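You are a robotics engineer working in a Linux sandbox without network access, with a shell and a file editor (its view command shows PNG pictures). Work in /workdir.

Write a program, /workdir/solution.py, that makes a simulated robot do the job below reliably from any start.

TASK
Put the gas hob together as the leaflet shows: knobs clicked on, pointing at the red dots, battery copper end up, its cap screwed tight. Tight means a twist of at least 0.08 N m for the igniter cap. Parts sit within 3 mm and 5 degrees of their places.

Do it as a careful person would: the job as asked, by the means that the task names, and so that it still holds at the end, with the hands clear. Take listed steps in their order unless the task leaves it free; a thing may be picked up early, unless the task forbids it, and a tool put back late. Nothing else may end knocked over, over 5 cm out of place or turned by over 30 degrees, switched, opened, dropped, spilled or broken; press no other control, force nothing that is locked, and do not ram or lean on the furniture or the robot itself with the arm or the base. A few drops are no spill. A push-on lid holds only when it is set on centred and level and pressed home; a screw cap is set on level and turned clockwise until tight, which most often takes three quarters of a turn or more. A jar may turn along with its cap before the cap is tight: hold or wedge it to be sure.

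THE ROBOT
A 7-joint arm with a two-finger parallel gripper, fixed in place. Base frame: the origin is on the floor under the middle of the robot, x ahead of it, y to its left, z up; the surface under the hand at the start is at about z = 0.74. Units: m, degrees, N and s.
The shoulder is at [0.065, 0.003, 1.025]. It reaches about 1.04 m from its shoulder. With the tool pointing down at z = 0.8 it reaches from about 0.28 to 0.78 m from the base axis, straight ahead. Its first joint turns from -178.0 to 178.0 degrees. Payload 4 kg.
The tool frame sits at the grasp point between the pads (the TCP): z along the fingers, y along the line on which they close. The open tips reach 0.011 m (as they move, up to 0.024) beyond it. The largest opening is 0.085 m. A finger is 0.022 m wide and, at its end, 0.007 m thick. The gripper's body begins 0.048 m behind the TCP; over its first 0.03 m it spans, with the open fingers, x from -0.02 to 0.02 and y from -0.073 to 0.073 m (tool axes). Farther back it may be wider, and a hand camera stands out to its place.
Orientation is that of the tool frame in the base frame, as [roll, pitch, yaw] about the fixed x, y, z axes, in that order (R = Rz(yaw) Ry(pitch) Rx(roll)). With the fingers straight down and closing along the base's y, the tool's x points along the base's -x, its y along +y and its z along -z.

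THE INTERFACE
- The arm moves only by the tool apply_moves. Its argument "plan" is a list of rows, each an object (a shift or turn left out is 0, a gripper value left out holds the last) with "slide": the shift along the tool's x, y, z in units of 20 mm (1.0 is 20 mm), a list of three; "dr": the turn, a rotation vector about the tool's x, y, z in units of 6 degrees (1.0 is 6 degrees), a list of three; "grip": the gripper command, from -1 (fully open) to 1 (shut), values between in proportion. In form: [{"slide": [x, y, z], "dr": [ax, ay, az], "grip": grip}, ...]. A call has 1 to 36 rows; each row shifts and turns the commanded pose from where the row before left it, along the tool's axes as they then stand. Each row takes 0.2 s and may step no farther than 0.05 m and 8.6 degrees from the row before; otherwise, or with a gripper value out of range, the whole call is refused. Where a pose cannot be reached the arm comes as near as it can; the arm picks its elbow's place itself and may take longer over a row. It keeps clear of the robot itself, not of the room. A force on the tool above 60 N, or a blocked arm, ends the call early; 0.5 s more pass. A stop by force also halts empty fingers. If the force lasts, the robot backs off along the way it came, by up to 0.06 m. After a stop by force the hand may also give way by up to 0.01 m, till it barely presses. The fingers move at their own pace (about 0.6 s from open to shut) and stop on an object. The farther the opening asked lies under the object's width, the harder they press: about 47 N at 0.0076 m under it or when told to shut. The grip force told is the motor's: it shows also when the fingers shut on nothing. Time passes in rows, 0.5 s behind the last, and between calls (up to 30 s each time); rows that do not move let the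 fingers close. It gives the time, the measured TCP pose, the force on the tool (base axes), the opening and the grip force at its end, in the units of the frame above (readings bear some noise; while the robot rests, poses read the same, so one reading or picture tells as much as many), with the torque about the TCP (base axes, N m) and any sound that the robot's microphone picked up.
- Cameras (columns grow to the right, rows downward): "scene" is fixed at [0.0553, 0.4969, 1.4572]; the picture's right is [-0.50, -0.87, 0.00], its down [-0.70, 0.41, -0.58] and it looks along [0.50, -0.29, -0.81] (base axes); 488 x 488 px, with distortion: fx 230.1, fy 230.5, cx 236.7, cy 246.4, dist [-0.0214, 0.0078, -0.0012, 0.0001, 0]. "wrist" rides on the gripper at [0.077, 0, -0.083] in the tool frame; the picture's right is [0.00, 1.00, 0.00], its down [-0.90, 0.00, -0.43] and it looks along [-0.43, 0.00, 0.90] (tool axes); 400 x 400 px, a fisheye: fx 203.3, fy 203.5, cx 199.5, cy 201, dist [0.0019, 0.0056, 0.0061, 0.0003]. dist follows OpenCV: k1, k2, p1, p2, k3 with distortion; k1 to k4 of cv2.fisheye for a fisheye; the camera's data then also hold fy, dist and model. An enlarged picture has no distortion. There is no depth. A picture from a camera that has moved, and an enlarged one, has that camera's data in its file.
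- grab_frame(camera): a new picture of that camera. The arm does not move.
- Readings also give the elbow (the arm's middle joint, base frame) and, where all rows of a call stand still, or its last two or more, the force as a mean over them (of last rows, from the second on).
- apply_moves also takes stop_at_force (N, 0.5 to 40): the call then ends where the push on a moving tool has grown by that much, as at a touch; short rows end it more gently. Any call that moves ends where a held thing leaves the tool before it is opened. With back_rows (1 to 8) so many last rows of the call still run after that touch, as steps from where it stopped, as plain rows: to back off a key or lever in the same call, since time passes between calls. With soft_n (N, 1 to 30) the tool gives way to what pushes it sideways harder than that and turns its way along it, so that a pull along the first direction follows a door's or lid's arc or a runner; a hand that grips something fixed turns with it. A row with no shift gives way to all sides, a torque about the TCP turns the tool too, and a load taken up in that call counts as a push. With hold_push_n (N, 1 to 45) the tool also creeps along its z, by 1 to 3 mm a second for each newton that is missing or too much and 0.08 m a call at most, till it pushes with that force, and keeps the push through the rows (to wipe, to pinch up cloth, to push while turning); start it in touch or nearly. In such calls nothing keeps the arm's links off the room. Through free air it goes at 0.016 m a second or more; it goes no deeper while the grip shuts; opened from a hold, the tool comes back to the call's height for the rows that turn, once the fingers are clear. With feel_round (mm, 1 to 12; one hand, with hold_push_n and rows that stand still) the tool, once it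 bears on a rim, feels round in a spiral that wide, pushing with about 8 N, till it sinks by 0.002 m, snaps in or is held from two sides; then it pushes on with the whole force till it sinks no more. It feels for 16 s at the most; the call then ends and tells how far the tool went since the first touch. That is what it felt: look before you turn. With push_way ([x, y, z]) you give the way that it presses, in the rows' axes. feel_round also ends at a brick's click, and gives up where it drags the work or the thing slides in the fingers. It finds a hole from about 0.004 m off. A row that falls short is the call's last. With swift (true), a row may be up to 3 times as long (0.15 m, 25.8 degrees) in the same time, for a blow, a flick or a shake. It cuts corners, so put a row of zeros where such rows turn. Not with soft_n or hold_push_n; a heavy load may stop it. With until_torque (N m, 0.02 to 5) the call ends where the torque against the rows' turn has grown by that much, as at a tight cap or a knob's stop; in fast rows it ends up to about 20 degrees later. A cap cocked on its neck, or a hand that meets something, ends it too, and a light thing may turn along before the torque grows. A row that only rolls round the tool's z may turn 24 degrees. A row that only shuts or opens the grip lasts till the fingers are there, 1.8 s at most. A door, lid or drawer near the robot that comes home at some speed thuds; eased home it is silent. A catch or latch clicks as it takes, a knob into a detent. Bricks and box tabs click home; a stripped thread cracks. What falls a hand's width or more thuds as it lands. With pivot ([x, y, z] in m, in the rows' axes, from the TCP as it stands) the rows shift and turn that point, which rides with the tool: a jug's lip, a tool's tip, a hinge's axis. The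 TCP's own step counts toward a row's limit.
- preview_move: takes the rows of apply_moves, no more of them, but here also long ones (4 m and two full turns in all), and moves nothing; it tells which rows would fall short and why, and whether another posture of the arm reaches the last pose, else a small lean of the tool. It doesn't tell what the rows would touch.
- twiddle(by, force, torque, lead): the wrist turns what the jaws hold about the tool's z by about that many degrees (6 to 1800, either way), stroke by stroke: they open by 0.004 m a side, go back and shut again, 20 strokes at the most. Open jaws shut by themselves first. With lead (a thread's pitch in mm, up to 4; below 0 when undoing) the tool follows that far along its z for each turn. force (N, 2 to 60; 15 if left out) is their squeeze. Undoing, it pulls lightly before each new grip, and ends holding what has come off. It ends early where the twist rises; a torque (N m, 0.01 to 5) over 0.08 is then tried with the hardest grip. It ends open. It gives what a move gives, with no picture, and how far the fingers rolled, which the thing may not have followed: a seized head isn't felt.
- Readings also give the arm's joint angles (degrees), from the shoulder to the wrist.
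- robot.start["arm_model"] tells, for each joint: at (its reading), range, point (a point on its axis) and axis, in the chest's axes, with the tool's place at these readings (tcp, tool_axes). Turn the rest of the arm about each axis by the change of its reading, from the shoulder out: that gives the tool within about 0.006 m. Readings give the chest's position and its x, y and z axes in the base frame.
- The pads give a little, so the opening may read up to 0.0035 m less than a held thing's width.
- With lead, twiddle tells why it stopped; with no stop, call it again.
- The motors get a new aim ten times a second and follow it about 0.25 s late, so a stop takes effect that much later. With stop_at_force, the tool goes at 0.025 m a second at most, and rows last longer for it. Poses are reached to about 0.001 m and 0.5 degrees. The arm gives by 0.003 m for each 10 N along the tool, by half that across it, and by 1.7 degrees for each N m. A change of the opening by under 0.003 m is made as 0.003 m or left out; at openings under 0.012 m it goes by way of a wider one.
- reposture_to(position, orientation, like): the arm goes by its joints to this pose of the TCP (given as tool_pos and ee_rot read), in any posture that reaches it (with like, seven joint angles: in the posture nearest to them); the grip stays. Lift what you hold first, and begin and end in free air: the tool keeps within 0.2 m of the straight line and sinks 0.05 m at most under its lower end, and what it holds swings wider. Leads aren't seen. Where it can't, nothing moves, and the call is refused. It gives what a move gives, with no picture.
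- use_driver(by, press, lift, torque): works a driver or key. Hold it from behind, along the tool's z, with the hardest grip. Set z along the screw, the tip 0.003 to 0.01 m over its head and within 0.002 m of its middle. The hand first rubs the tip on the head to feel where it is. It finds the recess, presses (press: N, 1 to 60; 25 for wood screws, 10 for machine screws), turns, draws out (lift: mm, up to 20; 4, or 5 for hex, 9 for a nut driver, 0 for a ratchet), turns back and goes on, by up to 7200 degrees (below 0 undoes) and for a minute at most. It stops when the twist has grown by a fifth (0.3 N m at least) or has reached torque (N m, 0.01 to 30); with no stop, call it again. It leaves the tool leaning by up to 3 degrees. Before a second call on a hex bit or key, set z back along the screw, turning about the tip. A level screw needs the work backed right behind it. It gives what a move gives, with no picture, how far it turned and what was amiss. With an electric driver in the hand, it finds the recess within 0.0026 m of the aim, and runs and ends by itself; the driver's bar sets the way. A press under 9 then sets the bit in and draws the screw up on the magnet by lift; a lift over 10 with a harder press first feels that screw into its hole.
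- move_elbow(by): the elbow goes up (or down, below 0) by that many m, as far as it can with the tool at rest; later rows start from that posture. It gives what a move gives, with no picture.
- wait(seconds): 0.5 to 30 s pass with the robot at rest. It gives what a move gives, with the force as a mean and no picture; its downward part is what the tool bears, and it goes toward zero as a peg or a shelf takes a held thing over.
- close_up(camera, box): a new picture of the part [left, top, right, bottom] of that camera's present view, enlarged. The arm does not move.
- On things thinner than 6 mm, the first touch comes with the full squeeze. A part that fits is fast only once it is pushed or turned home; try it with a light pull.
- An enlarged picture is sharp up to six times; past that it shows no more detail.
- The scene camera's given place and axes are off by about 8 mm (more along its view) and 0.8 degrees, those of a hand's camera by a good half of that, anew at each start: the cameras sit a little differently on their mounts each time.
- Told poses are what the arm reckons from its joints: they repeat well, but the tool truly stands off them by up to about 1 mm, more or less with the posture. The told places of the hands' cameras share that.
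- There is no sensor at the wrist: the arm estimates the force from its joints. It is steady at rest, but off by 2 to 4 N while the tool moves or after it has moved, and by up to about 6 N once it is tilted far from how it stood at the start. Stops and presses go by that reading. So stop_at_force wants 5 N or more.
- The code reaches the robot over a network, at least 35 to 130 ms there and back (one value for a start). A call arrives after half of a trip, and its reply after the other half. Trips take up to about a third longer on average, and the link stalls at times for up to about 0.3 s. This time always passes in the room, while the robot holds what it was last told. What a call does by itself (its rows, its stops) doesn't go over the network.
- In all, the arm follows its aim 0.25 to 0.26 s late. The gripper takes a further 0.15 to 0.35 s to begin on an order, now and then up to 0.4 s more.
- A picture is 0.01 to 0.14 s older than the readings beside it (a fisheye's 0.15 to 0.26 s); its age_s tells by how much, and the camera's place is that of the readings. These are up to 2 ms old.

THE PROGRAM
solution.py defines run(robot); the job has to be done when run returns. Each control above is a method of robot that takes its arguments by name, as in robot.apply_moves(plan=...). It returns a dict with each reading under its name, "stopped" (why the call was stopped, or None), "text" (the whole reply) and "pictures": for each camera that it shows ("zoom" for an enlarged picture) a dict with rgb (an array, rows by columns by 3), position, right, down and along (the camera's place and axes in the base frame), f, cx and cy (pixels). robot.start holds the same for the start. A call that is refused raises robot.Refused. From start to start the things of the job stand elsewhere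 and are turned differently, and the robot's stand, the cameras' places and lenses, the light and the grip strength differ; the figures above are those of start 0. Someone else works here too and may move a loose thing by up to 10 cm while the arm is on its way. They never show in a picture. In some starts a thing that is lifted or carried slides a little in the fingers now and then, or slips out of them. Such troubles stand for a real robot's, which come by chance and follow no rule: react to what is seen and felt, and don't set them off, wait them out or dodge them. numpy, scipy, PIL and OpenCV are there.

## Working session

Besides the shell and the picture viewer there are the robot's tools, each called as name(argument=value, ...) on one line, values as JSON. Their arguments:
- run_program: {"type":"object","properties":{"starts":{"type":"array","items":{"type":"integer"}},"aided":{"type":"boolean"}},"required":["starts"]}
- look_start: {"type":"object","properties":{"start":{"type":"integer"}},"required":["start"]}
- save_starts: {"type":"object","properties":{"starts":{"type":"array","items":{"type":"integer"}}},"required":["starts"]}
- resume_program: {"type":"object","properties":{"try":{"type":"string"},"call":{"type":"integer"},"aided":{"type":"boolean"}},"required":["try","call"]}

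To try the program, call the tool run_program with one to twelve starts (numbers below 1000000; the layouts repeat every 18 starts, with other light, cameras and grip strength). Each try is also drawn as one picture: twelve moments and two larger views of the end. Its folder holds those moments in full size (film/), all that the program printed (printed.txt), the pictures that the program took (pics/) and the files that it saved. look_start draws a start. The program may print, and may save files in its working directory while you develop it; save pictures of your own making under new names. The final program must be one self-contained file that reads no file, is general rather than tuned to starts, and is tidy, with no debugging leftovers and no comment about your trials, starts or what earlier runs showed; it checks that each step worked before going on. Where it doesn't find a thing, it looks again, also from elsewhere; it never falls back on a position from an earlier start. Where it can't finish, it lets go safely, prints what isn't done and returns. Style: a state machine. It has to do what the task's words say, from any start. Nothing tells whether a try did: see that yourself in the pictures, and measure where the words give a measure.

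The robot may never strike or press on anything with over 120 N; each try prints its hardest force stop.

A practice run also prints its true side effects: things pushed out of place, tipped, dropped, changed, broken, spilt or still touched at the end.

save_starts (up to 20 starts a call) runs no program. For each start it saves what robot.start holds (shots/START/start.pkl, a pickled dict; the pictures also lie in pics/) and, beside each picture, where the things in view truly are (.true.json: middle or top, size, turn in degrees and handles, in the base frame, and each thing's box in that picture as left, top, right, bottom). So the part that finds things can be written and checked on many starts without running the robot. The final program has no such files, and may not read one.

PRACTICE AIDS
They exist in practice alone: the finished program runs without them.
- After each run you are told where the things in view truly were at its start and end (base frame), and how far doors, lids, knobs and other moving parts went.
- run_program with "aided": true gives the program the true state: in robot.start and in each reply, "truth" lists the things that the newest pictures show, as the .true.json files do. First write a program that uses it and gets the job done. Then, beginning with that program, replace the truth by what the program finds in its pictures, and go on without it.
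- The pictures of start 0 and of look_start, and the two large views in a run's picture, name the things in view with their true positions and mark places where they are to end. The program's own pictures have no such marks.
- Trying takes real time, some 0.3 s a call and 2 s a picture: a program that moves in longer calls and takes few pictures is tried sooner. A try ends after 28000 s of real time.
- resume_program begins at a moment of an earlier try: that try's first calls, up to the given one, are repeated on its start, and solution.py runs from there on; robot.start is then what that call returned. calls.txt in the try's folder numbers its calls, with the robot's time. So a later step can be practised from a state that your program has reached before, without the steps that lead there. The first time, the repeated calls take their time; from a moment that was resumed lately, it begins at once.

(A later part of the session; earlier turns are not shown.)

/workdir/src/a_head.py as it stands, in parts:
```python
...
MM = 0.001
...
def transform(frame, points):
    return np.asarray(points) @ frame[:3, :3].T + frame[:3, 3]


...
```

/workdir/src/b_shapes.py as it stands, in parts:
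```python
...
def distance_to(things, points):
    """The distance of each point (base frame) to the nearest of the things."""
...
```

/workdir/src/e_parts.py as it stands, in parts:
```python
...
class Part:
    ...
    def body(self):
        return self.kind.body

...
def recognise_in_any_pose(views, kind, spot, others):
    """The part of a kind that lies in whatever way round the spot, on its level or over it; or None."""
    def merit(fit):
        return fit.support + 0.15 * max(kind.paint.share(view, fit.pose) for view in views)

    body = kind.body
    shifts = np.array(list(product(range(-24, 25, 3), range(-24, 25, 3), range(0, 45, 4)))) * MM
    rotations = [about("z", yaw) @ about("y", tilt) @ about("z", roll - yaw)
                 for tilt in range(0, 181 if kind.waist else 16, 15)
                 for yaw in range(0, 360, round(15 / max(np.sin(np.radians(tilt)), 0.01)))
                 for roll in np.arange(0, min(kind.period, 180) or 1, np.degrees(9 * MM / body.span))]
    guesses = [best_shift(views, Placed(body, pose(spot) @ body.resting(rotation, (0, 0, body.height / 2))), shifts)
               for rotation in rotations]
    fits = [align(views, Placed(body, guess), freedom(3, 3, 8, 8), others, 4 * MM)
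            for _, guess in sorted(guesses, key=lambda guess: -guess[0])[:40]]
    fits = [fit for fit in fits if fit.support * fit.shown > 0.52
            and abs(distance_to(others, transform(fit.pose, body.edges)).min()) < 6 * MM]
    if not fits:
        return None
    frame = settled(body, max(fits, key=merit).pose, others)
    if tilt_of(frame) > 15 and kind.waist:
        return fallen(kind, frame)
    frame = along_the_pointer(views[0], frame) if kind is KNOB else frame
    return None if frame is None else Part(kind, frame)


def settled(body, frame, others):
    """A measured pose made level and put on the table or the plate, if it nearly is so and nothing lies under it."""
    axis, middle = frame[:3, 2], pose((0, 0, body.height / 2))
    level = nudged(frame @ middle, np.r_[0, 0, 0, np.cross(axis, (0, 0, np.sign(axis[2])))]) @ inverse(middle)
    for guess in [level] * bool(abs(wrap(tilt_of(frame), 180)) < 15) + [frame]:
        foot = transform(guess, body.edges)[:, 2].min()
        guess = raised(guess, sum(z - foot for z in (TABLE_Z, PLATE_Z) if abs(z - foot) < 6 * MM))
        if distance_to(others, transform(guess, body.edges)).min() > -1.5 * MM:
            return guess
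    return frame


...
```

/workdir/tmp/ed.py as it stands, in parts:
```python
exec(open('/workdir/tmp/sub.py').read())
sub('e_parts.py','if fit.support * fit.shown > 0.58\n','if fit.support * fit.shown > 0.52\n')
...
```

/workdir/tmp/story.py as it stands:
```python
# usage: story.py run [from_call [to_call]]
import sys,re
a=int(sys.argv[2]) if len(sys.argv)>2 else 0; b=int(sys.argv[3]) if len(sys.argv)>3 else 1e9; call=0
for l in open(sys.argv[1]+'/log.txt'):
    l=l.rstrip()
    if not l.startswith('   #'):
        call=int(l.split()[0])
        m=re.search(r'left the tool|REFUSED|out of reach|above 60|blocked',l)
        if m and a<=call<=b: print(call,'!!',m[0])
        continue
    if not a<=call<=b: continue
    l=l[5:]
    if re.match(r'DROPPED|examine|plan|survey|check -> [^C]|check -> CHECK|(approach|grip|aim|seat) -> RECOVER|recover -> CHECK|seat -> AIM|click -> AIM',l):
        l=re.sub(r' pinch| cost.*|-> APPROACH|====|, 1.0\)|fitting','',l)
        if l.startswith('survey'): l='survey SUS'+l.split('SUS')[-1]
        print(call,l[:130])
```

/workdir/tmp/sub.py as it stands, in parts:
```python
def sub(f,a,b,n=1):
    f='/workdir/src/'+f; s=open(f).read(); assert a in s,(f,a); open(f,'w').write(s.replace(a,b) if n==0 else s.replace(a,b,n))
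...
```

```bash
cd /workdir && grep -n -A16 "DRAGTEST" runs/034_start18/log.txt | cut -c1-260 | head -120; python tmp/summ.py runs/034_start18 | head -40
```

```text
44:   # DRAGTEST large crown [0.282, 0.378, 0.74] ([0.282, 0.378, 0.777], [0.295, 0.4, 0.777], 0)
45-37 apply plan=3 t88.8 [266.8, 352.6, 1079.6] [-179.9, -5.9, 59.5] F [-1.4, 0.0, 1.1] M [0.01, -0.19, -0.1] w 0.0 g 40.8 q [56, 9, -4, 90, 1, 74, -1]  
46-38 apply plan=14 t92.1 [283.0, 377.7, 817.9] [-179.9, 0.0, 0.2] F [0.4, 1.2, 0.2] M [-0.06, 0.06, -0.01] w 0.0 g 40.5 q [62, 35, 4, 106, -4, 39, -55]  
47-39 apply plan=12 stop_at_force=6 t95.0 [282.7, 377.8, 777.9] [-179.9, 0.0, 0.2] F [-1.2, 1.0, 1.6] M [0.0, -0.18, 0.05] w 0.0 g 41.7 q [62, 39, 4, 108, -5, 33, -55]  
48-40 apply plan=12 hold_push_n=6 push_way=[6.396967520844742e-07, 0.0005235986028093551, 0.9999998629220374] t98.0 [282.6, 378.0, 764.3] [-179.8, 0.0, 0.2] F [-1.4, -2.5, 7.2] M [0.33, -0.1, -0.02] w 0.0 g 41.0 q [62, 41, 4, 108, -5, 31, -55]  
49-41 apply plan=10 hold_push_n=6 push_way=[8.470329472543003e-22, 0.0034906514152236376, 0.9999939076577904] t100.5 [294.5, 397.7, 764.4] [179.8, 0.1, -0.4] F [-2.7, -5.0, 8.1] M [0.11, -0.02, 0.01] w 0.0 g 40.5 q [62, 43, 4, 103, -5, 35, -55]  
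50-42 apply plan=8 t102.7 [295.5, 399.8, 841.4] [179.8, 0.1, -0.4] F [0.5, -2.1, 0.5] M [0.39, 0.08, -0.06] w 0.0 g 40.9 q [63, 35, 5, 100, -4, 46, -56]  
51-43 apply plan=3 t104.6 [295.5, 399.8, 841.2] [179.7, 0.1, -0.4] F [0.8, -2.1, 0.4] M [0.38, 0.12, -0.07] w 85.1 g 0.1 q [63, 35, 5, 100, -4, 46, -56]  
52-   # drag -> RECOVER 0.3s 
53-44 apply plan=7 t106.6 [294.7, 399.6, 910.2] [179.7, 0.1, -0.4] F [-0.5, 0.9, -0.4] M [-0.04, -0.03, -0.08] w 85.1 g 0.2 q [63, 29, 6, 95, -3, 57, -57]  
54-   # recover -> SEARCH 0.0s 
55-45 apply plan=10 t109.2 [278.9, 372.7, 1080.0] [179.7, -7.3, 59.7] F [0.3, 0.1, 0.6] M [0.03, -0.01, -0.03] w 85.1 g 0.0 q [55, 12, -5, 88, 2, 74, -1]  
56-46 close_up {'box': [113, 67, 279, 234]}
57-   # search -> CHOOSE 4.3s ([('large crown', 0, 0.292, 0.394, 0.74, 0.83)], 'SUS', [[0.295, 0.4, 0.74]])
58-   # choose -> EXAMINE 0.0s 
59-47 apply plan=10 t116.1 [276.1, 367.9, 969.9] [-179.9, -6.9, -0.3] F [-0.7, -0.8, 1.3] M [0.25, -0.06, 0.13] w 85.1 g 0.0 q [66, 18, 3, 100, 6, 59, -66]  
60-48 close_up {'box': [133, 122, 227, 215]}
--
149:   # DRAGTEST small crown [0.281, 0.262, 0.74] ([0.281, 0.262, 0.777], [0.285, 0.238, 0.777], 0)
150-94 apply plan=3 t211.7 [271.6, 251.8, 1079.8] [179.9, -1.9, 50.2] F [0.1, -0.4, 1.9] M [0.22, 0.04, 0.03] w 0.0 g 36.8 q [37, 2, -13, 99, 0, 78, 0]  
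151-95 apply plan=13 t214.9 [280.0, 262.1, 817.5] [-179.9, 0.2, 0.0] F [-1.6, -0.1, 1.0] M [0.17, -0.15, 0.13] w 0.0 g 36.7 q [44, 27, -8, 124, 7, 30, -57]  
152-96 apply plan=12 stop_at_force=6 t217.8 [280.5, 262.2, 778.1] [-179.9, 0.2, 0.0] F [1.0, -1.7, 1.3] M [0.29, 0.2, 0.02] w 0.0 g 36.6 q [45, 33, -6, 126, 8, 22, -58]  
153-97 apply plan=12 hold_push_n=6 push_way=[0.0010471972853674815, 0.0005235976458258712, 0.9999993146114404] t220.8 [280.7, 262.8, 776.0] [-179.8, 0.1, 0.0] F [-0.5, -1.3, 7.2] M [0.1, 0.05, 0.02] w 0.0 g 40.8 q [45, 33, -6, 126, 8, 22, -58]  
154-98 apply plan=10 hold_push_n=6 push_way=[0.001256636834869673, 0.001413714203526259, 0.9999982111364077] t223.3 [285.7, 240.6, 776.1] [-179.8, -0.3, 0.0] F [-0.3, 1.9, 6.5] M [0.22, 0.2, -0.04] w 0.0 g 40.8 q [43, 32, -5, 128, 9, 19, -56]  
155-99 apply plan=8 t225.5 [286.0, 238.5, 853.5] [179.8, -0.1, -0.1] F [-0.9, 1.1, 1.2] M [-0.03, -0.16, -0.05] w 0.0 g 36.8 q [40, 21, -9, 124, 6, 36, -52]  
156-100 apply plan=3 t227.4 [285.3, 238.2, 853.4] [179.8, 0.0, -0.1] F [0.2, 0.7, 1.7] M [0.01, 0.03, -0.01] w 85.1 g 0.0 q [40, 21, -9, 124, 6, 36, -52]  
157-   # drag -> RECOVER 0.3s 
158-101 apply plan=6 t229.1 [286.1, 238.5, 909.8] [179.8, 0.0, -0.1] F [-0.8, 0.3, 1.7] M [0.03, -0.18, 0.01] w 85.1 g 0.0 q [38, 14, -10, 119, 4, 47, -50]  
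159-   # recover -> SEARCH 0.0s 
160-102 apply plan=9 t231.5 [286.7, 238.4, 1079.7] [179.9, -1.4, 46.6] F [-0.2, 0.0, -0.2] M [0.14, 0.04, -0.05] w 85.1 g 0.1 q [32, 2, -15, 98, 1, 78, 0]  
161-103 close_up {'box': [113, 62, 281, 230]}
162-   # search -> CHOOSE 4.4s ([('small crown', 0, 0.286, 0.24, 0.74, 0.78)], 'SUS', [[0.286, 0.238, 0.74]])
163-   # choose -> EXAMINE 0.0s 
164-104 apply plan=10 t238.4 [285.7, 240.7, 969.8] [180.0, -1.1, -13.3] F [-1.1, 0.7, -1.0] M [-0.07, -0.19, 0.0] w 85.1 g 0.0 q [36, 8, -12, 113, 3, 58, -64]  
165-105 close_up {'box': [154, 122, 239, 206]}
--
197:   # DRAGTEST large cap [0.407, -0.358, 0.74] ([0.407, -0.358, 0.772], [0.42, -0.38, 0.772], 0)
198-123 apply plan=3 t283.8 [386.4, -336.8, 1080.0] [179.9, -8.6, -46.0] F [0.7, 2.6, 0.9] M [-0.33, 0.09, 0.0] w 0.0 g 37.6 q [-45, 15, 1, 83, 0, 73, 0]  
199-124 apply plan=13 t287.0 [407.9, -358.1, 812.4] [179.8, 0.0, 0.2] F [0.5, 1.0, -0.2] M [0.02, 0.1, 0.09] w 0.0 g 38.2 q [-50, 41, -6, 94, 6, 45, 41]  
200-125 apply plan=11 stop_at_force=6 t289.8 [407.1, -358.1, 778.2] [179.8, 0.0, 0.2] F [0.6, -1.4, 0.9] M [0.2, 0.21, -0.08] w 0.0 g 38.3 q [-50, 44, -6, 95, 6, 41, 41] stopped in row 11: the force on the tool changed by as much  
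201-126 apply plan=12 hold_push_n=6 push_way=[-8.470329472543003e-22, -0.0034906514152236376, 0.9999939076577904] t292.8 [407.2, -358.2, 778.1] [179.8, 0.0, 0.2] F [0.1, -1.0, 5.4] M [0.28, 0.26, -0.08] w 0.0 g 41.0 q [-50, 44, -6, 95, 6, 41, 41]  
202-127 apply plan=10 hold_push_n=6 push_way=[-8.470329472543003e-22, -0.0034906514152236376, 0.9999939076577904] t295.3 [421.0, -379.5, 778.2] [-179.8, -0.3, -0.2] F [-0.5, 1.1, 7.0] M [0.07, 0.08, -0.05] w 0.0 g 41.1 q [-50, 47, -6, 89, 6, 44, 42]  
203-128 apply plan=8 t297.5 [420.1, -380.0, 855.5] [-179.8, -0.3, -0.3] F [-0.4, 0.4, -1.3] M [-0.01, -0.05, -0.1] w 0.0 g 38.4 q [-51, 40, -7, 86, 5, 54, 43]  
204-129 apply plan=3 t299.4 [420.0, -380.0, 855.3] [-179.8, -0.3, -0.3] F [-0.4, 0.4, -1.3] M [-0.02, -0.05, -0.1] w 85.1 g 0.0 q [-51, 40, -7, 86, 5, 54, 43]  
205-   # drag -> RECOVER 0.4s 
206-130 apply plan=6 t301.1 [419.8, -380.2, 908.3] [-179.8, -0.3, -0.3] F [-0.7, 0.5, 0.9] M [0.11, -0.07, -0.1] w 85.1 g 0.0 q [-51, 36, -7, 82, 4, 62, 43]  
207-   # recover -> SEARCH 0.0s 
208-131 apply plan=10 t303.7 [399.7, -359.0, 1079.0] [-179.9, -9.5, -46.4] F [-0.7, 1.3, 2.3] M [-0.04, -0.08, 0.11] w 85.1 g 0.1 q [-45, 18, 2, 79, -1, 73, 1]  
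209-132 close_up {'box': [114, 75, 280, 241]}
210-   # search -> CHOOSE 3.3s ([('large cap', 0, 0.421, -0.378, 0.74, 0.62)], 'SUS', [[0.42, -0.38, 0.74]])
211-   # choose -> EXAMINE 0.0s 
212-133 apply plan=10 t309.6 [400.0, -356.9, 969.4] [179.8, -9.9, -106.4] F [1.1, 1.9, 0.2] M [-0.16, 0.11, -0.09] w 85.1 g 0.1 q [-30, 26, 16, 89, 2, 62, -63]  
213-134 close_up {'box': [133, 129, 227, 224]}
--
296:   # DRAGTEST small cap [0.287, -0.296, 0.74] ([0.287, -0.296, 0.772], [0.312, -0.296, 0.772], 0)
297-177 apply plan=3 t408.5 [269.1, -273.2, 1079.8] [-179.9, -3.2, -52.5] F [0.0, 0.5, -0.2] M [0.04, 0.11, -0.05] w 0.0 g 28.8 q [-48, 2, 5, 98, 0, 76, 1]  
298-178 apply plan=13 t411.6 [286.9, -295.7, 812.5] [-180.0, -0.1, 0.0] F [-0.9, -0.5, 2.9] M [0.24, -0.13, 0.01] w 0.0 g 29.2 q [-54, 30, -2, 119, 2, 31, 51]  
299-179 apply plan=12 stop_at_force=6 t414.8 [286.9, -296.3, 778.1] [-180.0, -0.1, 0.0] F [0.4, 0.0, 1.2] M [0.11, -0.02, 0.09] w 0.0 g 29.3 q [-54, 34, -2, 120, 2, 25, 51] stopped in row 12: the force on the tool changed by as much  
300-180 apply plan=12 hold_push_n=6 push_way=[-0.0017453283658983088, 1.224644933904086e-16, 0.9999984769132877] t417.7 [286.9, -296.3, 778.0] [-180.0, -0.1, 0.0] F [-0.2, 0.6, 6.6] M [0.16, 0.0, 0.09] w 0.0 g 41.5 q [-54, 34, -2, 120, 2, 25, 51]  
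301-181 apply plan=10 hold_push_n=6 push_way=[-0.0017453283658983088, 1.224644933904086e-16, 0.9999984769132877] t420.2 [311.7, -297.0, 778.0] [179.9, -0.1, -0.1] F [0.6, 0.2, 7.6] M [-0.03, 0.43, 0.04] w 0.0 g 41.4 q [-51, 36, -1, 117, 2, 27, 48]  
302-182 apply plan=8 t422.4 [312.1, -296.6, 856.0] [179.9, -0.1, 0.0] F [0.1, 0.1, 0.9] M [0.03, 0.06, -0.06] w 0.0 g 28.9 q [-51, 26, -2, 113, 1, 41, 48]  
303-183 apply plan=3 t424.3 [312.0, -296.6, 855.9] [179.9, -0.1, 0.0] F [0.0, 0.0, 0.8] M [0.04, 0.04, -0.07] w 85.1 g 0.0 q [-51, 26, -2, 113, 1, 41, 48]  
304-   # drag -> RECOVER 0.3s 
305-184 apply plan=6 t426.1 [312.4, -295.9, 909.8] [179.9, -0.1, 0.0] F [-1.3, 0.5, 0.6] M [0.03, -0.19, 0.01] w 85.1 g 0.0 q [-51, 20, -2, 109, 1, 50, 49]  
306-   # recover -> SEARCH 0.0s 
307-185 apply plan=10 t428.6 [294.3, -272.8, 1079.5] [-180.0, -3.7, -49.5] F [-0.8, 1.3, 1.7] M [-0.04, -0.01, 0.04] w 85.1 g 0.0 q [-46, 4, 4, 96, 0, 76, 0]  
308-186 close_up {'box': [113, 57, 282, 226]}
309-   # search -> CHOOSE 2.7s ([('small cap', 0, 0.311, -0.297, 0.74, 0.68)], 'SUS', [[0.312, -0.296, 0.74]])
310-   # choose -> EXAMINE 0.0s 
311-187 apply plan=10 t433.9 [292.3, -273.9, 969.3] [179.9, -4.0, -109.7] F [-0.1, -0.3, 1.2] M [0.09, 0.02, 0.0] w 85.1 g 0.0 q [-39, 11, 9, 110, 2, 58, -63]  
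312-188 close_up {'box': [137, 119, 222, 205]}
--
424:   # DRAGTEST knob [0.598, 0.582, 0.74] ([0.591, 0.579, 0.78], [0.616, 0.579, 0.78], 20)
425-248 apply plan=3 t674.0 [467.1, 440.8, 1080.0] [-179.9, -21.8, 47.0] F [0.9, 0.3, 1.1] M [0.17, 0.2, 0.01] w 0.0 g 41.0 q [39, 25, -13, 73, 7, 61, -5]  
426-249 apply plan=14 t677.4 [590.9, 579.1, 820.4] [179.9, -20.0, 30.2] F [0.2, 0.3, 1.5] M [0.15, 0.08, 0.12] w 0.0 g 40.9 q [49, 66, -3, 40, 12, 56, -25]  
427-250 apply plan=12 stop_at_force=6 t680.5 [591.3, 579.1, 789.0] [179.9, -19.9, 30.2] F [-0.3, -0.3, 0.6] M [0.11, -0.02, 0.08] w 0.0 g 41.1 q [49, 68, -3, 42, 12, 52, -25] stopped in row 12: the force on the tool changed by as much  
428-251 apply plan=12 hold_push_n=6 push_way=[-0.3403795502130501, -0.001641111540188686, 0.9402866948700667] t683.5 [591.9, 579.7, 788.5] [180.0, -20.2, 30.1] F [-1.3, -0.7, 5.8] M [0.03, -0.01, 0.05] w 0.0 g 41.2 q [49, 68, -2, 42, 12, 52, -25]  
429-252 apply plan=10 hold_push_n=6 push_way=[-0.3418564129300099, -0.0011494115470950296, 0.9397514947004455] t686.0 [615.7, 580.2, 788.6] [-179.8, -20.2, 30.1] F [-1.5, 0.6, 4.5] M [0.25, 0.12, -0.02] w 0.0 g 41.2 q [48, 71, -3, 34, 11, 56, -23]  
430-253 apply plan=8 t688.1 [616.6, 578.1, 864.2] [-179.8, -20.2, 30.1] F [0.2, 3.1, 0.5] M [-0.24, 0.16, -0.07] w 0.0 g 41.4 q [48, 67, -4, 29, 10, 65, -21]  
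431-254 apply plan=3 t689.9 [616.4, 578.1, 864.1] [-179.8, -20.2, 29.6] F [0.6, 3.3, -0.5] M [-0.32, 0.13, -0.02] w 85.1 g 0.1 q [48, 67, -3, 29, 10, 65, -22]  
432-   # drag -> RECOVER 0.3s 
433-255 apply plan=6 t691.6 [616.0, 578.5, 910.0] [-179.8, -20.2, 29.6] F [0.3, 0.8, 1.8] M [-0.04, 0.1, -0.01] w 84.7 g 0.0 q [48, 67, -4, 22, 10, 72, -20]  
434-   # recover -> SEARCH 0.0s 
435-256 apply plan=11 t694.6 [475.8, 433.8, 1081.1] [179.9, -22.0, 45.9] F [-0.7, 0.1, 0.7] M [-0.02, -0.1, -0.1] w 84.7 g 0.1 q [39, 25, -12, 73, 7, 61, -5]  
436-257 close_up {'box': [118, 50, 275, 207]}
437-   # search -> CHOOSE 1.7s ([('knob', 0, 0.355, 0.627, 0.74, 0.87), ('knob', 0, 0.537, 0.69, 0.74, 0.86), ('knob', 0, 0.275, 0.599, 0.74, 0.81), ('knob', 0, 0.624, 0.585, 0.74, 0.77)], 'SUS', [[0.616, 0.578, 0.74]])
438-   # choose -> EXAMINE 0.0s 
439-258 apply plan=10 t699.1 [476.4, 432.3, 969.8] [179.9, -22.3, -13.8] F [1.6, 1.0, 0.8] M [-0.1, 0.38, 0.03] w 84.7 g 0.1 q [62, 37, 10, 72, 16, 64, -75]  
440-259 close_up {'box': [61, 121, 129, 189]}
== runs/034_start18 431 calls: The hob is put together.
   43 : drag->RECOVER 
   51 : examine->PLAN ('large crown', 0, 0, 0.292, 0.394, 0.74, 1.0)
   100 med crown: drag->RECOVER 
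   108 med crown: examine->PLAN ('small crown', 0, 0, 0.286, 0.24, 0.74, 1.0)
   129 sm crown: drag->RECOVER 
   136 sm crown: examine->PLAN ('large cap', 0, 0, 0.421, -0.378, 0.74, 1.0)
   183 med cap: drag->RECOVER 
   190 med cap: examine->PLAN ('small cap', 0, 0, 0.311, -0.297, 0.74, 1.0)
   ign 5.0 tw360.0 tw360.0 tw322.0! tw2.0!
   254 igniter cap: drag->RECOVER 
   262 igniter cap: examine->PLAN ('knob', 0, 0, 0.623, 0.583, 0.746, 1.0)
   264 knob: approach s0.52 [1.2, 1.5, 0.0]
   269 knob: held s0.91 [-0.5, -0.2, -6.0] [0.4, 0.3, 0.8]
   281 knob: grip->RECOVER 
   289 knob: examine->PLAN ('knob', 0, 0, 0.34, 0.384, 0.74, 1.0)
   344 knob: held s0.99 [-0.3, -0.1, -4.1] [-1.8, 0.7, -0.4]
   345 knob:  apply plan=31 stop_at_force=6 t962.4 [339.4, 470.4, 834.8] w 21.3 g 0.2 q [104, 49, 47, 99, -7, 33, -66] stopped in row 16: the held thing left the tool; the command 
   345 knob: seat->RECOVER height left 57.1
   355 knob: examine->PLAN ('knob', 79, 124, 0.347, 0.464, 0.74, 0.8)
   373 knob/79: examine->PLAN ('knob', 0, 0, 0.32, 0.441, 0.74, 1.0)
```

```bash
cd /workdir && awk 'NR>=438 && NR<=500' runs/034_start18/log.txt | cut -c1-250
```

```text
   # choose -> EXAMINE 0.0s 
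258 apply plan=10 t699.1 [476.4, 432.3, 969.8] [179.9, -22.3, -13.8] F [1.6, 1.0, 0.8] M [-0.1, 0.38, 0.03] w 84.7 g 0.1 q [62, 37, 10, 72, 16, 64, -75]  
259 close_up {'box': [61, 121, 129, 189]}
260 apply plan=18 t703.4 [476.7, 432.5, 970.5] [-179.8, -22.0, 106.1] F [-1.2, 1.9, 0.0] M [-0.15, -0.03, 0.03] w 84.7 g 0.1 q [15, 44, -42, 70, 10, 63, 57]  
261 repos  t705.9 [476.5, 432.0, 970.4] [180.0, -22.2, 106.2] F [-0.6, 1.8, 0.4] M [-0.06, -0.12, -0.16] w 85.1 g 0.0 q [34, 37, -2, 72, -22, 65, 78]  
262 close_up {'box': [264, 121, 332, 189]}
   # examine -> PLAN 36.2s ('knob', 0, 0, 0.623, 0.583, 0.746, 1.0)
   # plan -> APPROACH 0.4s ==== knob at [0.623, 0.583, 0.746] fitting False pinch w31.4 yaw270 lean 20 cost 12.6
263 apply plan=14 t739.4 [618.2, 575.4, 838.4] [180.0, -19.8, 56.3] F [-0.7, 0.0, 0.8] M [-0.02, 0.01, -0.03] w 47.9 g 0.0 q [49, 68, 19, 33, -24, 62, 20]  
264 close_up {'box': [151, 177, 237, 263]}
   # approach fit s0.52 v1.00 d [1.2, 1.5, 0.0] r [-0.0, -0.0, 1.3]
   # approach -> GRIP 0.1s 
265 apply plan=16 stop_at_force=6 t743.4 [619.9, 577.0, 780.5] [-179.9, -19.8, 57.3] F [-0.3, -0.2, 1.7] M [0.19, 0.08, 0.14] w 47.9 g 0.2 q [48, 72, 17, 35, -24, 56, 22]  
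266 apply plan=3 t744.9 [620.0, 577.0, 780.9] [-180.0, -19.8, 57.3] F [-0.2, -0.1, 1.6] M [0.18, 0.1, 0.13] w 31.9 g 50.3 q [48, 72, 17, 35, -24, 56, 22]  
   # grip -> CARRY 0.0s 
267 apply plan=6 t746.6 [618.6, 575.0, 893.9] [-180.0, -20.1, 56.3] F [1.0, -0.3, -0.6] M [0.25, 0.19, 0.02] w 31.9 g 50.7 q [48, 66, 18, 28, -22, 69, 18]  
268 apply plan=12 t749.7 [343.1, 464.0, 892.7] [179.9, -20.3, 45.2] F [0.2, 1.2, -1.9] M [0.07, 0.08, 0.04] w 31.9 g 50.7 q [82, 31, 29, 103, -19, 30, 2]  
   # carry -> AIM 0.0s 
269 close_up {'box': [134, 168, 253, 287]}
   # held s0.91 v0.93 d [-0.5, -0.2, -6.0] r [0.4, 0.3, 0.8]
   # aim -> SEAT 0.1s 
270 apply plan=31 stop_at_force=6 t756.8 [344.5, 465.9, 780.6] [-179.5, -20.2, 44.0] F [0.8, 0.3, 1.2] M [-0.09, 0.12, 0.1] w 31.9 g 51.1 q [73, 42, 17, 108, -26, 13, 6] stopped in row 31: the force on the tool changed by as much  
   # seat -> LET_GO 0.0s height left 0.1
271 apply plan=3 t758.3 [344.5, 465.9, 780.7] [-179.5, -20.2, 44.0] F [0.9, 0.7, 0.8] M [-0.11, 0.12, 0.09] w 47.5 g 0.1 q [73, 42, 17, 108, -26, 13, 6]  
272 apply plan=6 t760.0 [343.9, 465.9, 830.5] [-179.5, -20.2, 44.0] F [-0.5, 1.2, 0.3] M [-0.16, -0.07, 0.05] w 47.5 g 0.0 q [77, 37, 22, 106, -23, 21, 3]  
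   # let_go -> SEARCH 0.0s 
273 apply plan=12 t763.0 [327.5, 441.1, 1080.3] [179.8, -10.6, 95.0] F [-1.1, 0.8, 1.2] M [0.03, -0.1, 0.0] w 47.5 g 0.1 q [65, 22, 16, 74, -13, 77, 47]  
274 close_up {'box': [121, 81, 286, 246]}
   # search -> CHOOSE 2.0s ([('knob', 0, 0.351, 0.471, 0.74, 0.91), ('knob', 0, 0.355, 0.627, 0.74, 0.87), ('knob', 0, 0.537, 0.69, 0.74, 0.86), ('knob', 0, 0.274, 0.598, 0.74, 0.85)], 'SUS', [[0.344, 0.466, 0.74]])
275 apply plan=7 t767.1 [334.7, 446.5, 1079.7] [179.8, -11.1, 58.2] F [1.3, 0.0, 0.2] M [0.2, 0.14, 0.1] w 47.5 g 0.0 q [75, 22, 25, 76, -10, 74, 8]  
276 repos  t769.0 [335.5, 446.2, 1080.1] [179.7, -11.1, 58.2] F [-0.5, -0.2, -0.2] M [0.07, -0.07, 0.05] w 47.5 g 0.0 q [59, 21, 1, 75, 0, 73, 0]  
277 close_up {'box': [134, 101, 258, 225]}
   # choose -> PLAN 1.5s 
   # plan -> APPROACH 0.2s ==== knob at [0.351, 0.471, 0.74] fitting True pinch w12 yaw0 lean 0 cost 4.6
278 apply plan=14 t774.0 [350.8, 471.2, 830.4] [-179.9, 0.0, 134.2] F [0.3, 1.4, -0.4] M [-0.2, 0.09, -0.06] w 27.7 g 0.1 q [51, 46, -12, 80, 10, 55, 68]  
279 close_up {'box': [149, 155, 239, 245]}
   # approach fit s0.99 v1.00 d [0.6, 0.5, 0.0] r [0.0, 0.0, -0.4]
   # approach -> GRIP 0.1s 
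280 apply plan=16 stop_at_force=6 t777.8 [351.9, 471.8, 773.3] [-179.9, 0.0, 133.7] F [-0.2, -0.3, -1.0] M [0.12, 0.06, 0.01] w 27.7 g 0.1 q [52, 51, -11, 82, 12, 48, 67]  
281 apply plan=3 t779.6 [351.9, 471.8, 773.2] [-179.9, 0.0, 133.7] F [-0.2, -0.3, -0.9] M [0.12, 0.06, 0.02] w 0.0 g 40.6 q [52, 51, -11, 82, 12, 48, 67]  
   # grip -> RECOVER 0.0s 
282 apply plan=3 t781.1 [351.9, 471.8, 773.2] [-179.9, 0.0, 133.7] F [-0.2, -0.4, -0.9] M [0.13, 0.05, 0.01] w 28.1 g 0.2 q [52, 51, -11, 82, 12, 48, 67]  
283 apply plan=12 t784.0 [352.1, 472.2, 910.7] [180.0, 0.0, 133.6] F [-1.4, -0.4, 0.3] M [0.18, -0.2, 0.02] w 28.1 g 0.1 q [50, 41, -14, 74, 10, 66, 68]  
   # recover -> SEARCH 0.0s 
284 apply plan=16 t787.8 [336.5, 446.1, 1079.7] [179.8, -11.2, 28.2] F [-2.1, 0.8, 1.1] M [0.06, -0.22, -0.1] w 28.1 g 0.0 q [68, 22, 9, 73, 2, 75, -32]  
285 close_up {'box': [108, 81, 273, 247]}
   # search -> CHOOSE 1.9s ([('knob', 0, 0.355, 0.627, 0.74, 0.87), ('knob', 0, 0.537, 0.69, 0.74, 0.86), ('knob', 0, 0.274, 0.598, 0.74, 0.85), ('knob', 0, 0.338, 0.384, 0.74, 0.78)], 'SUS', [[0.352, 0.472, 0.74]])
   # choose -> EXAMINE 0.0s 
286 apply plan=8 t791.9 [320.8, 360.4, 969.8] [-179.6, -7.7, -5.7] F [0.1, 0.8, 0.5] M [0.06, 0.11, 0.03] w 28.1 g 0.0 q [70, 20, 15, 98, 2, 59, -62]  
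287 close_up {'box': [142, 132, 220, 210]}
288 apply plan=18 t796.1 [320.9, 360.9, 970.1] [179.8, -7.7, 114.0] F [-1.1, -1.0, 1.6] M [0.2, -0.05, -0.06] w 28.1 g 0.2 q [40, 21, -13, 97, -2, 59, 64]  
289 close_up {'box': [172, 132, 250, 211]}
   # examine -> PLAN 45.9s ('knob', 0, 0, 0.34, 0.384, 0.74, 1.0)
   # plan -> APPROACH 0.2s ==== knob at [0.34, 0.384, 0.74] fitting True pinch w12 yaw0 lean 0 cost 4.6
290 apply plan=7 t828.1 [339.0, 384.5, 830.1] [-179.8, -0.1, 129.8] F [0.1, 1.2, 0.8] M [-0.05, 0.08, 0.04] w 28.1 g 0.1 q [47, 38, -10, 98, 8, 46, 69]  
291 close_up {'box': [150, 155, 240, 246]}
   # approach fit s0.97 v1.00 d [-1.0, -0.1, 0.0] r [-0.0, -0.0, -0.9]
   # approach -> GRIP 0.1s 
292 apply plan=16 stop_at_force=6 t832.0 [338.8, 384.0, 772.6] [-179.8, -0.2, 129.0] F [-0.8, 1.0, 1.1] M [-0.1, 0.03, 0.05] w 28.1 g 0.2 q [48, 43, -9, 100, 10, 38, 67]  
293 apply plan=3 t833.7 [338.8, 384.1, 772.9] [-179.8, -0.2, 129.0] F [-0.6, 0.5, 1.0] M [0.08, 0.06, 0.08] w 12.5 g 50.5 q [48, 43, -9, 100, 10, 38, 67]  
   # grip -> CARRY 0.0s 
294 apply plan=6 t835.6 [338.3, 384.9, 892.0] [179.9, 0.3, 129.9] F [0.5, 1.1, 0.6] M [0.12, 0.11, 0.03] w 12.5 g 50.9 q [47, 32, -10, 94, 7, 55, 70]  
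295 apply plan=31 t842.4 [559.9, -154.9, 891.7] [180.0, 0.2, -90.3] F [0.6, 0.8, 0.7] M [-0.04, 0.09, 0.07] w 12.5 g 51.0 q [9, 43, 46, 85, -33, 66, -47]  
```

```bash
cd /workdir
cat tmp/ed.py tmp/sub.py; python - <<'EOF'
import sys; sys.path.insert(0,'/workdir/tmp')
from sub import *
sub('src/e_parts.py', "abs(distance_to(others, transform(fit.pose, body.edges)).min()) < 6 * MM]", "abs(distance_to(others, transform(fit.pose, body.edges)).min()) < 8 * MM]")
sub('src/e_parts.py', "if abs(z - foot) < 6 * MM))", "if abs(z - foot) < 9 * MM))")
EOF
grep -n "8 \* MM\]\|9 \* MM))" src/e_parts.py; python tmp/story.py runs/032_start1 700 | head -40
```

```text
exec(open('/workdir/tmp/sub.py').read())
sub('e_parts.py','if fit.support * fit.shown > 0.58\n','if fit.support * fit.shown > 0.52\n')
sub('e_parts.py','frame = settled(body, max(fits, key=merit).pose)','frame = settled(body, max(fits, key=merit).pose, others)')
cut('e_parts.py','def settled(','def fallen(','''def settled(body, frame, others):
    """A measured pose made level and put on the table or the plate, if it nearly is so and nothing lies under it."""
    axis, middle = frame[:3, 2], pose((0, 0, body.height / 2))
    level = nudged(frame @ middle, np.r_[0, 0, 0, np.cross(axis, (0, 0, np.sign(axis[2])))]) @ inverse(middle)
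    for guess in [level] * bool(abs(wrap(tilt_of(frame), 180)) < 15) + [frame]:
        foot = transform(guess, body.edges)[:, 2].min()
        guess = raised(guess, sum(z - foot for z in (TABLE_Z, PLATE_Z) if abs(z - foot) < 6 * MM))
        if distance_to(others, transform(guess, body.edges)).min() > -1.5 * MM:
            return guess
    return frame


''')
sub('e_parts.py','righting=righting if righting < 115 else 70), base)','righting=righting if righting < 115 else 70), base, quality=0.8)')

sub('g_scene.py','''        needed = Counter(step.kind for step in self.steps_left)
        parts = [part for part in self.loose if not gone(part)]
        for kind, (ground, window) in product(needed, grounds):''','''        parts = [part for part in self.loose if not gone(part)]
        for kind, (ground, window) in product(dict.fromkeys(step.kind for step in self.steps_left), grounds):''')
sub('g_scene.py','''        self.loose = []
        solid =''','''        self.loose, needed = [], Counter(step.kind.name for step in self.steps_left)
        solid =''')
sub('g_scene.py','''            if not any(part.overlaps(other) for other in self.loose + solid) and (needed[part.kind] or not searching):
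                self.loose.append(part)
                needed[part.kind] -= 1''','''            surplus = searching and not needed[part.kind.name]
            if not surplus and not any(part.overlaps(other) for other in self.loose + solid):
                self.loose.append(part)
                needed[part.kind.name] -= 1''')
sub('g_scene.py','''    def plan(self, part, ends, **options):
''','''    def plan(self, part, ends, **options):
        lifted = (Placed(part.body, raised(part.pose, height * MM)) for height in range(10, 45, 5))
        if any(clearance(thing, [self.table, *self.loose]) < -MM for thing in lifted):
            return None
''')
cut('g_scene.py','    def has_room(','    def plan_righting','''    def room_round(self, thing):
        """How far a thing on the table is from its edges and from all else, up to 5 cm."""
        deep_down = transform(raised(thing.pose, -0.2), thing.body.edges)
        return min(0.05, -distance_to([self.table], deep_down).max(), clearance(thing, self.things() + self.keep_out))

    def free_spots(self, part):
        """Points of the table with room for the part; first those near it that the arm reaches best."""
        def awkwardness(point):
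            return abs(np.linalg.norm(point[:2] - SHOULDER[:2]) - 0.55)

        stand_in = Body([disc(min(part.body.span, 0.1) / MM, 0, 20)], spacing=10.0)
        grid = product(range(-210, 330, 30), (-1, 1), range(330, 640, 30))
        spots = [spot for spot in (self.on_table(x, side * y) for x, side, y in grid)
                 if awkwardness(spot) < (0.26 if part.kind.heavy else 0.12)
                 and self.room_round(Placed(stand_in, pose(spot))) > 0.039]
        return sorted(spots, key=lambda spot: awkwardness(spot) + 0.1 * apart(pose(spot), part.pose))

''')
cut('g_scene.py','    def plan_setting_down(',None,'''    def plan_setting_down(self, part):
        """A move to another spot, where the part is easier to take; for a fallen one, to turn up."""
        kind = part.kind
        if not self.plan(part, kind.turns(part.pose)):
            return None
        for spot in [spot for spot in self.free_spots(part) if apart(pose(spot), part.pose) > SAME_SPOT][:60]:
            ends = [upright(*spot, yaw) for yaw in range(0, kind.period or 1, 15)]
            good = np.array([self.room_round(Part(kind, end)) > 0.025 for end in ends])
            if kind.righting:
                easy = np.array([bool(self.plan_righting(Part(kind, end), [spot])) for end in ends])
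                good &= easy & np.roll(easy, 1) & np.roll(easy, -1)
            move = self.plan(part, [turned for end in compress(ends, good) for turned in kind.turns(end)])
            if move:
                return move
        return None

    def plan_drag(self, part):
        """The tool's poses for dragging a part, under the shut fingertips, to where it has more room; or None."""
        def room_after(shift):
            return self.room_round(Placed(part.body, pose(shift) @ part.pose))

        points, things = transform(part.pose, part.body.edges), self.things() + self.keep_out
        top = np.r_[points.mean(axis=0)[:2], points[:, 2].max() - 5 * MM]
        tools = [pose(top, attitude(heading, lean)) @ pose((0, 0, -tip_reach(0)))
                 for lean, heading in product((0, 20, -20, 40), range(0, 360, 30))]
        tools = [tool for tool in tools if within_reach(tool) and hand_clearance(tool, 0, things) > 2 * MM]
        shifts = [shift for shift in np.r_[0.025 * RING, 0.05 * RING]
                  if room_after(shift) > 5 * MM and room_after(shift / 3) > -2 * MM]
        for shift, tool in product(sorted(shifts, key=room_after, reverse=True), tools):
            way = [tool, *straight(tool, pose(shift) @ tool, 0.01)]
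            if all(within_reach(tool) and hand_clearance(tool, 0, things) > 2 * MM for tool in way):
                return way
        return None
''')
sub('a_head.py','from itertools import product','from itertools import compress, product')

sub('h_job.py','''    SEARCH = "search"
''','''    MAKE_ROOM = "make_room"
    DRAG = "drag"
    SEARCH = "search"
''')
sub('h_job.py','PATIENCE = {State.FIND_HOB: 3, State.SURVEY: 4, State.CHOOSE: 50, State.GRIP: 14, State.RECOVER: 10}',
'''PATIENCE = {State.FIND_HOB: 3, State.SURVEY: 4, State.CHOOSE: 50, State.GRIP: 14, State.RECOVER: 10,
            State.MAKE_ROOM: 8}''')
sub('h_job.py','return State.APPROACH if self.move else State.CHOOSE','return State.APPROACH if self.move else State.MAKE_ROOM')
sub('h_job.py','        if fit.support < kind.least_support:\n','        if fit.support < kind.least_support - 0.1:\n')
sub('h_job.py','''    def search(self):''','''    def make_room(self):
        """Sets aside a loose neighbour of a part that can't be taken."""
        scene, stuck = self.scene, self.part
        gaps = {other: clearance(stuck, [other]) for other in scene.loose}
        scene.loose.append(stuck)
        for neighbour in sorted((other for other in gaps if gaps[other] < 0.025), key=gaps.get):
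            scene.loose.remove(neighbour)
            self.move = scene.plan_setting_down(neighbour)
            if self.move:
                self.part = neighbour
                return State.APPROACH
            scene.loose.append(neighbour)
        scene.loose.remove(stuck)
        return State.DRAG

    def drag(self):
        """Draws a part that can't be taken into the open, with a light press on its top."""
        way = self.scene.plan_drag(self.part)
        if way is None:
            return State.CHOOSE
        self.arm.set_opening(0)
        if self.arm.travel(raised(way[0], 0.04), PLATE_Z + 0.12):
            self.arm.lower(way[0])
            self.arm.press(6)
            self.arm.press(6, way=[at_height(tool, self.arm.aim[2, 3]) for tool in way])
            self.arm.rise(0.08)
        self.arm.set_opening(WIDE_OPEN)
        return State.RECOVER

    def search(self):''')
cut('c_arm.py','    def press(self','    def set_opening','''    def press(self, force, way=(), **options):
        """Pushes straight down: on the spot, or while it follows a way."""
        self.follow(way, 4 * MM, 0 if way else 12, hold_push_n=force, push_way=(-self.aim[2, :3]).tolist(), **options)

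''')
def sub(f,a,b,n=1):
    f='/workdir/src/'+f; s=open(f).read(); assert a in s,(f,a); open(f,'w').write(s.replace(a,b) if n==0 else s.replace(a,b,n))
def cut(f,a,b,new):
    f='/workdir/src/'+f; s=open(f).read(); i=s.index(a); j=s.index(b,i) if b else len(s); open(f,'w').write(s[:i]+new+s[j:])
709 DROPPED knob [0.478, 0.567, 0.905]
719 examine -> PLAN 32.7s ('knob', 80, 125, 0.499, 0.575, 0.74
719 plan  7.1s  knob/79 at [0.499, 0.575, 0.74]  False w34 yaw0 lean 50
737 examine -> PLAN 38.5s ('knob', 0, 0, 0.443, 0.471, 0.74
737 plan  0.1s  knob at [0.443, 0.471, 0.74]  True w12 yaw0 lean 0
752 plan  0.1s  knob at [0.28, 0.599, 0.74]  True w12 yaw0 lean 0
762 DROPPED knob [0.361, 0.424, 0.904]
771 examine -> PLAN 39.3s ('knob', 79, 124, 0.303, 0.377, 0.74
771 plan  15.1s  knob/79 at [0.303, 0.377, 0.74]  False w34 yaw180 lean 0
788 examine -> PLAN 40.9s ('knob', 79, 124, 0.349, 0.47, 0.74
788 plan  20.6s  knob/78 at [0.349, 0.47, 0.74]  False w34 yaw180 lean 0
806 examine -> PLAN 46.0s ('knob', 79, 124, 0.351, 0.469, 0.74
806 plan  22.8s  knob/79 at [0.351, 0.469, 0.74]  False w34 yaw180 lean 0
824 examine -> PLAN 45.0s ('knob', 79, 124, 0.35, 0.47, 0.74
824 plan  22.1s  knob/79 at [0.35, 0.47, 0.74]  False w34 yaw180 lean 0
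842 examine -> PLAN 45.0s ('knob', 79, 124, 0.351, 0.47, 0.74
842 plan  21.8s  knob/79 at [0.351, 0.47, 0.74]  False w34 yaw180 lean 0
860 examine -> PLAN 40.2s ('knob', 79, 124, 0.35, 0.469, 0.74
860 plan  18.2s  knob/79 at [0.35, 0.469, 0.74]  False w34 yaw180 lean 0
878 examine -> PLAN 34.9s ('knob', 79, 124, 0.35, 0.47, 0.74
878 plan  17.6s  knob/79 at [0.35, 0.47, 0.74]  False w34 yaw180 lean 0
896 examine -> PLAN 36.2s ('knob', 79, 124, 0.351, 0.47, 0.74
896 plan  17.3s  knob/79 at [0.351, 0.47, 0.74]  False w34 yaw180 lean 0
914 examine -> PLAN 42.1s ('knob', 79, 124, 0.349, 0.469, 0.74
914 plan  22.9s  knob/79 at [0.349, 0.469, 0.74]  False w34 yaw180 lean 0
932 examine -> PLAN 46.4s ('knob', 79, 124, 0.35, 0.47, 0.74
932 plan  22.2s  knob/78 at [0.35, 0.47, 0.74]  False w34 yaw180 lean 0
950 examine -> PLAN 46.4s ('knob', 79, 124, 0.349, 0.469, 0.74
950 plan  22.7s  knob/79 at [0.349, 0.469, 0.74]  False w34 yaw180 lean 0
968 examine -> PLAN 45.0s ('knob', 79, 124, 0.35, 0.47, 0.74
968 plan  21.4s  knob/78 at [0.35, 0.47, 0.74]  False w34 yaw180 lean 0
986 examine -> PLAN 43.9s ('knob', 79, 124, 0.35, 0.469, 0.743
986 plan  22.1s  knob/78 at [0.35, 0.469, 0.743]  False w34 yaw180 lean 0
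1004 examine -> PLAN 44.6s ('knob', 79, 124, 0.348, 0.469, 0.74
1004 plan  21.0s  knob/79 at [0.348, 0.469, 0.74]  False w34 yaw180 lean 0Traceback (most recent call last):
  File "<stdin>", line 3, in <module>
  File "/workdir/tmp/sub.py", line 2, in sub
    f='/workdir/src/'+f; s=open(f).read(); assert a in s,(f,a); open(f,'w').write(s.replace(a,b) if n==0 else s.replace(a,b,n))
                           ~~~~^^^
FileNotFoundError: [Errno 2] No such file or directory: '/workdir/src/src/e_parts.py'
```

```bash
cd /workdir && cat > tmp/ed.py <<'EOF'
exec(open('/workdir/tmp/sub.py').read())
sub('e_parts.py', "abs(distance_to(others, transform(fit.pose, body.edges)).min()) < 6 * MM]", "abs(distance_to(others, transform(fit.pose, body.edges)).min()) < 8 * MM]")
sub('e_parts.py', "if abs(z - foot) < 6 * MM))", "if abs(z - foot) < 9 * MM))")
EOF
python tmp/ed.py; grep -n "8 \* MM\]\|9 \* MM))" src/e_parts.py; grep -n -B4 -A6 "DROPPED knob \[0.361" runs/032_start1/log.txt | cut -c1-160; python tmp/res.py 032_1 12 SEARCH 14
```

```text
184:            and abs(distance_to(others, transform(fit.pose, body.edges)).min()) < 8 * MM]
200:        guess = raised(guess, sum(z - foot for z in (TABLE_Z, PLATE_Z) if abs(z - foot) < 9 * MM))
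1231-759 apply plan=3 t2163.8 [361.1, 424.2, 904.1] [-180.0, -0.1, -31.4] F [2.0, 1.4, 0.5] M [-0.22, 0.06, -0.12] w 12.4 g 41.9 q [76, 39, 38, 84, -25, 65, -66
1232-760 apply plan=4 t2165.2 [361.7, 424.8, 903.9] [165.3, 0.9, -31.4] F [2.3, 1.5, 1.6] M [-0.33, 0.07, 0.06] w 12.4 g 42.1 q [71, 50, 36, 65, -23, 88, -69]  
1233-761 apply plan=3 t2166.6 [361.7, 424.8, 903.9] [165.3, 0.9, -31.4] F [2.3, 1.5, 1.8] M [-0.33, 0.09, 0.07] w 28.4 g 0.1 q [71, 50, 36, 65, -23, 88, -69]  [
1234-762 apply plan=4 t2167.9 [360.9, 424.1, 904.0] [-180.0, 0.0, -31.4] F [1.0, 1.5, 1.1] M [-0.33, -0.1, -0.02] w 28.4 g 0.1 q [76, 39, 37, 84, -25, 65, -66] 
1235:   # DROPPED knob [0.361, 0.424, 0.904]
1236-763 apply plan=3 t2169.1 [360.9, 424.1, 903.7] [-180.0, 0.0, -31.4] F [1.0, 1.5, 1.2] M [-0.33, -0.12, -0.02] w 28.4 g 0.0 q [76, 39, 37, 84, -25, 65, -66]
1237-764 apply plan=3 t2170.3 [360.5, 423.9, 910.2] [-180.0, 0.0, -31.4] F [1.1, 1.5, 0.1] M [-0.24, -0.01, 0.08] w 28.4 g 0.1 q [76, 38, 37, 84, -24, 66, -66] 
1238-   # recover -> SEARCH 0.0s 
1239-765 apply plan=14 t2173.7 [343.1, 399.3, 1080.0] [-179.9, -9.9, 54.5] F [1.0, -0.3, 1.2] M [-0.07, -0.14, -0.02] w 28.4 g 0.0 q [70, 18, 22, 81, -8, 73, 7]
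1240-766 repos  t2175.5 [343.0, 399.6, 1080.4] [-179.9, -9.4, 54.5] F [1.9, 0.9, 0.8] M [-0.12, 0.1, 0.11] w 28.4 g 0.0 q [54, 18, -1, 80, 0, 73, 0]  
1241-767 close_up {'box': [116, 73, 284, 241]}
1646 solution.py
```

resume_program(try="032_start1", call=763)

```text
start 1: the program ran to its end; ended at 2470 s after 99 calls; force stops 0; side effects: none; picture: runs/035_start1/film.png
truly, at the start (base frame, m): large burner crown middle [0.284, 0.404, 0.749], turned -46.0 degrees; large burner cap middle [0.418, -0.344, 0.747], turned -88.0 degrees; medium burner crown middle [0.259, 0.519, 0.749], turned -146.0 degrees; medium burner cap middle [0.459, -0.25, 0.747], turned -93.0 degrees; small burner crown middle [0.456, 0.466, 0.749], turned -155.0 degrees; small burner cap middle [0.326, -0.25, 0.747], turned -137.0 degrees; medium burner crown middle [0.43, 0.363, 0.749], turned -50.0 degrees; medium burner cap middle [0.32, -0.34, 0.747], turned 31.0 degrees; pan grate middle [0.698, 0.447, 0.761], turned -99.0 degrees; pan grate middle [0.705, -0.334, 0.761], turned -85.0 degrees; coffee pot trivet middle [0.32, -0.468, 0.746], turned 68.0 degrees; igniter battery middle [0.429, -0.448, 0.765], turned -2.0 degrees; hob knob middle [0.279, 0.599, 0.751], turned -20.0 degrees; hob knob middle [0.474, 0.605, 0.751], turned -103.0 degrees; hob knob middle [0.374, 0.694, 0.751], turned 6.0 degrees; hob knob middle [0.399, 0.585, 0.751], turned 32.0 degrees
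truly, at the end (base frame, m): large burner crown middle [0.427, 0.195, 0.821], turned -79.0 degrees; large burner cap middle [0.427, 0.195, 0.832], turned -17.0 degrees; medium burner crown middle [0.573, -0.004, 0.821], turned -164.0 degrees; medium burner cap middle [0.572, 0.195, 0.832], turned 13.0 degrees; small burner crown middle [0.427, -0.005, 0.821], turned -79.0 degrees; small burner cap middle [0.428, -0.005, 0.832], turned -42.0 degrees; medium burner crown middle [0.572, 0.195, 0.821], turned 116.0 degrees; medium burner cap middle [0.573, -0.005, 0.832], turned -54.0 degrees; pan grate middle [0.698, 0.447, 0.761], turned -99.0 degrees; pan grate middle [0.705, -0.334, 0.761], turned -85.0 degrees; coffee pot trivet middle [0.32, -0.468, 0.746], turned 68.0 degrees; hob knob middle [0.439, -0.155, 0.824], turned -90.0 degrees; hob knob middle [0.5, -0.155, 0.824], turned -90.0 degrees; hob knob middle [0.378, -0.155, 0.824], turned -90.0 degrees; hob knob middle [0.561, -0.155, 0.824], turned -90.0 degrees; igniter cap middle [0.622, -0.155, 0.828], turned -56.0 degrees
Not done: grate, grate, trivet
```

```bash
cd /workdir && python tmp/story.py runs/035_start1
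```

```text
33 examine -> PLAN 43.3s ('knob', 79, 124, 0.303, 0.377, 0.74, 0.8)
33 plan  14.6s  knob/79 at [0.303, 0.377, 0.74]  False w34 yaw180 lean 0
50 examine -> PLAN 43.3s ('knob', 79, 124, 0.349, 0.47, 0.74, 0.8)
50 plan  13.0s  knob/79 at [0.349, 0.47, 0.74]  False w34 yaw0 lean 50
65 plan  0.2s  knob at [0.327, 0.443, 0.74]  True w12 yaw0 lean 0
82 plan  0.1s  knob at [0.374, 0.695, 0.74]  True w31.4 yaw90 lean 20
```

```bash
cd /workdir && ls runs/034_start18 runs/034_start18/film | head -40; sed -n '338,350p' runs/034_start18/calls.txt | cut -c1-300; python -m pyflakes --version; python -m pycodestyle --version; du -sh runs; df -h /workdir | tail -1
```

```text
runs/034_start18:
cal.npz
calls.txt
film
film.png
log.txt
pics
printed.txt
solution.py
views.jsonl

runs/034_start18/film:
00_0s.png
01_40s.png
02_89s.png
03_140s.png
04_200s.png
05_287s.png
06_365s.png
07_516s.png
08_739s.png
09_921s.png
10_1089s.png
11_1220s.png
338 947.1 s apply_moves
339 947.1 s close_up
340 950.9 s apply_moves
341 953.0 s apply_moves
342 954.9 s apply_moves
343 958.7 s apply_moves
344 958.8 s close_up
345 962.4 s apply_moves
346 964.1 s apply_moves
347 966.3 s apply_moves
348 969.6 s apply_moves
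349 971.4 s reposture_to
350 971.4 s close_up
1.4G	runs
/dev/vda        252G  2.9G   79G   4% /
python3.13: No module named pyflakes
python3.13: No module named pycodestyle
```

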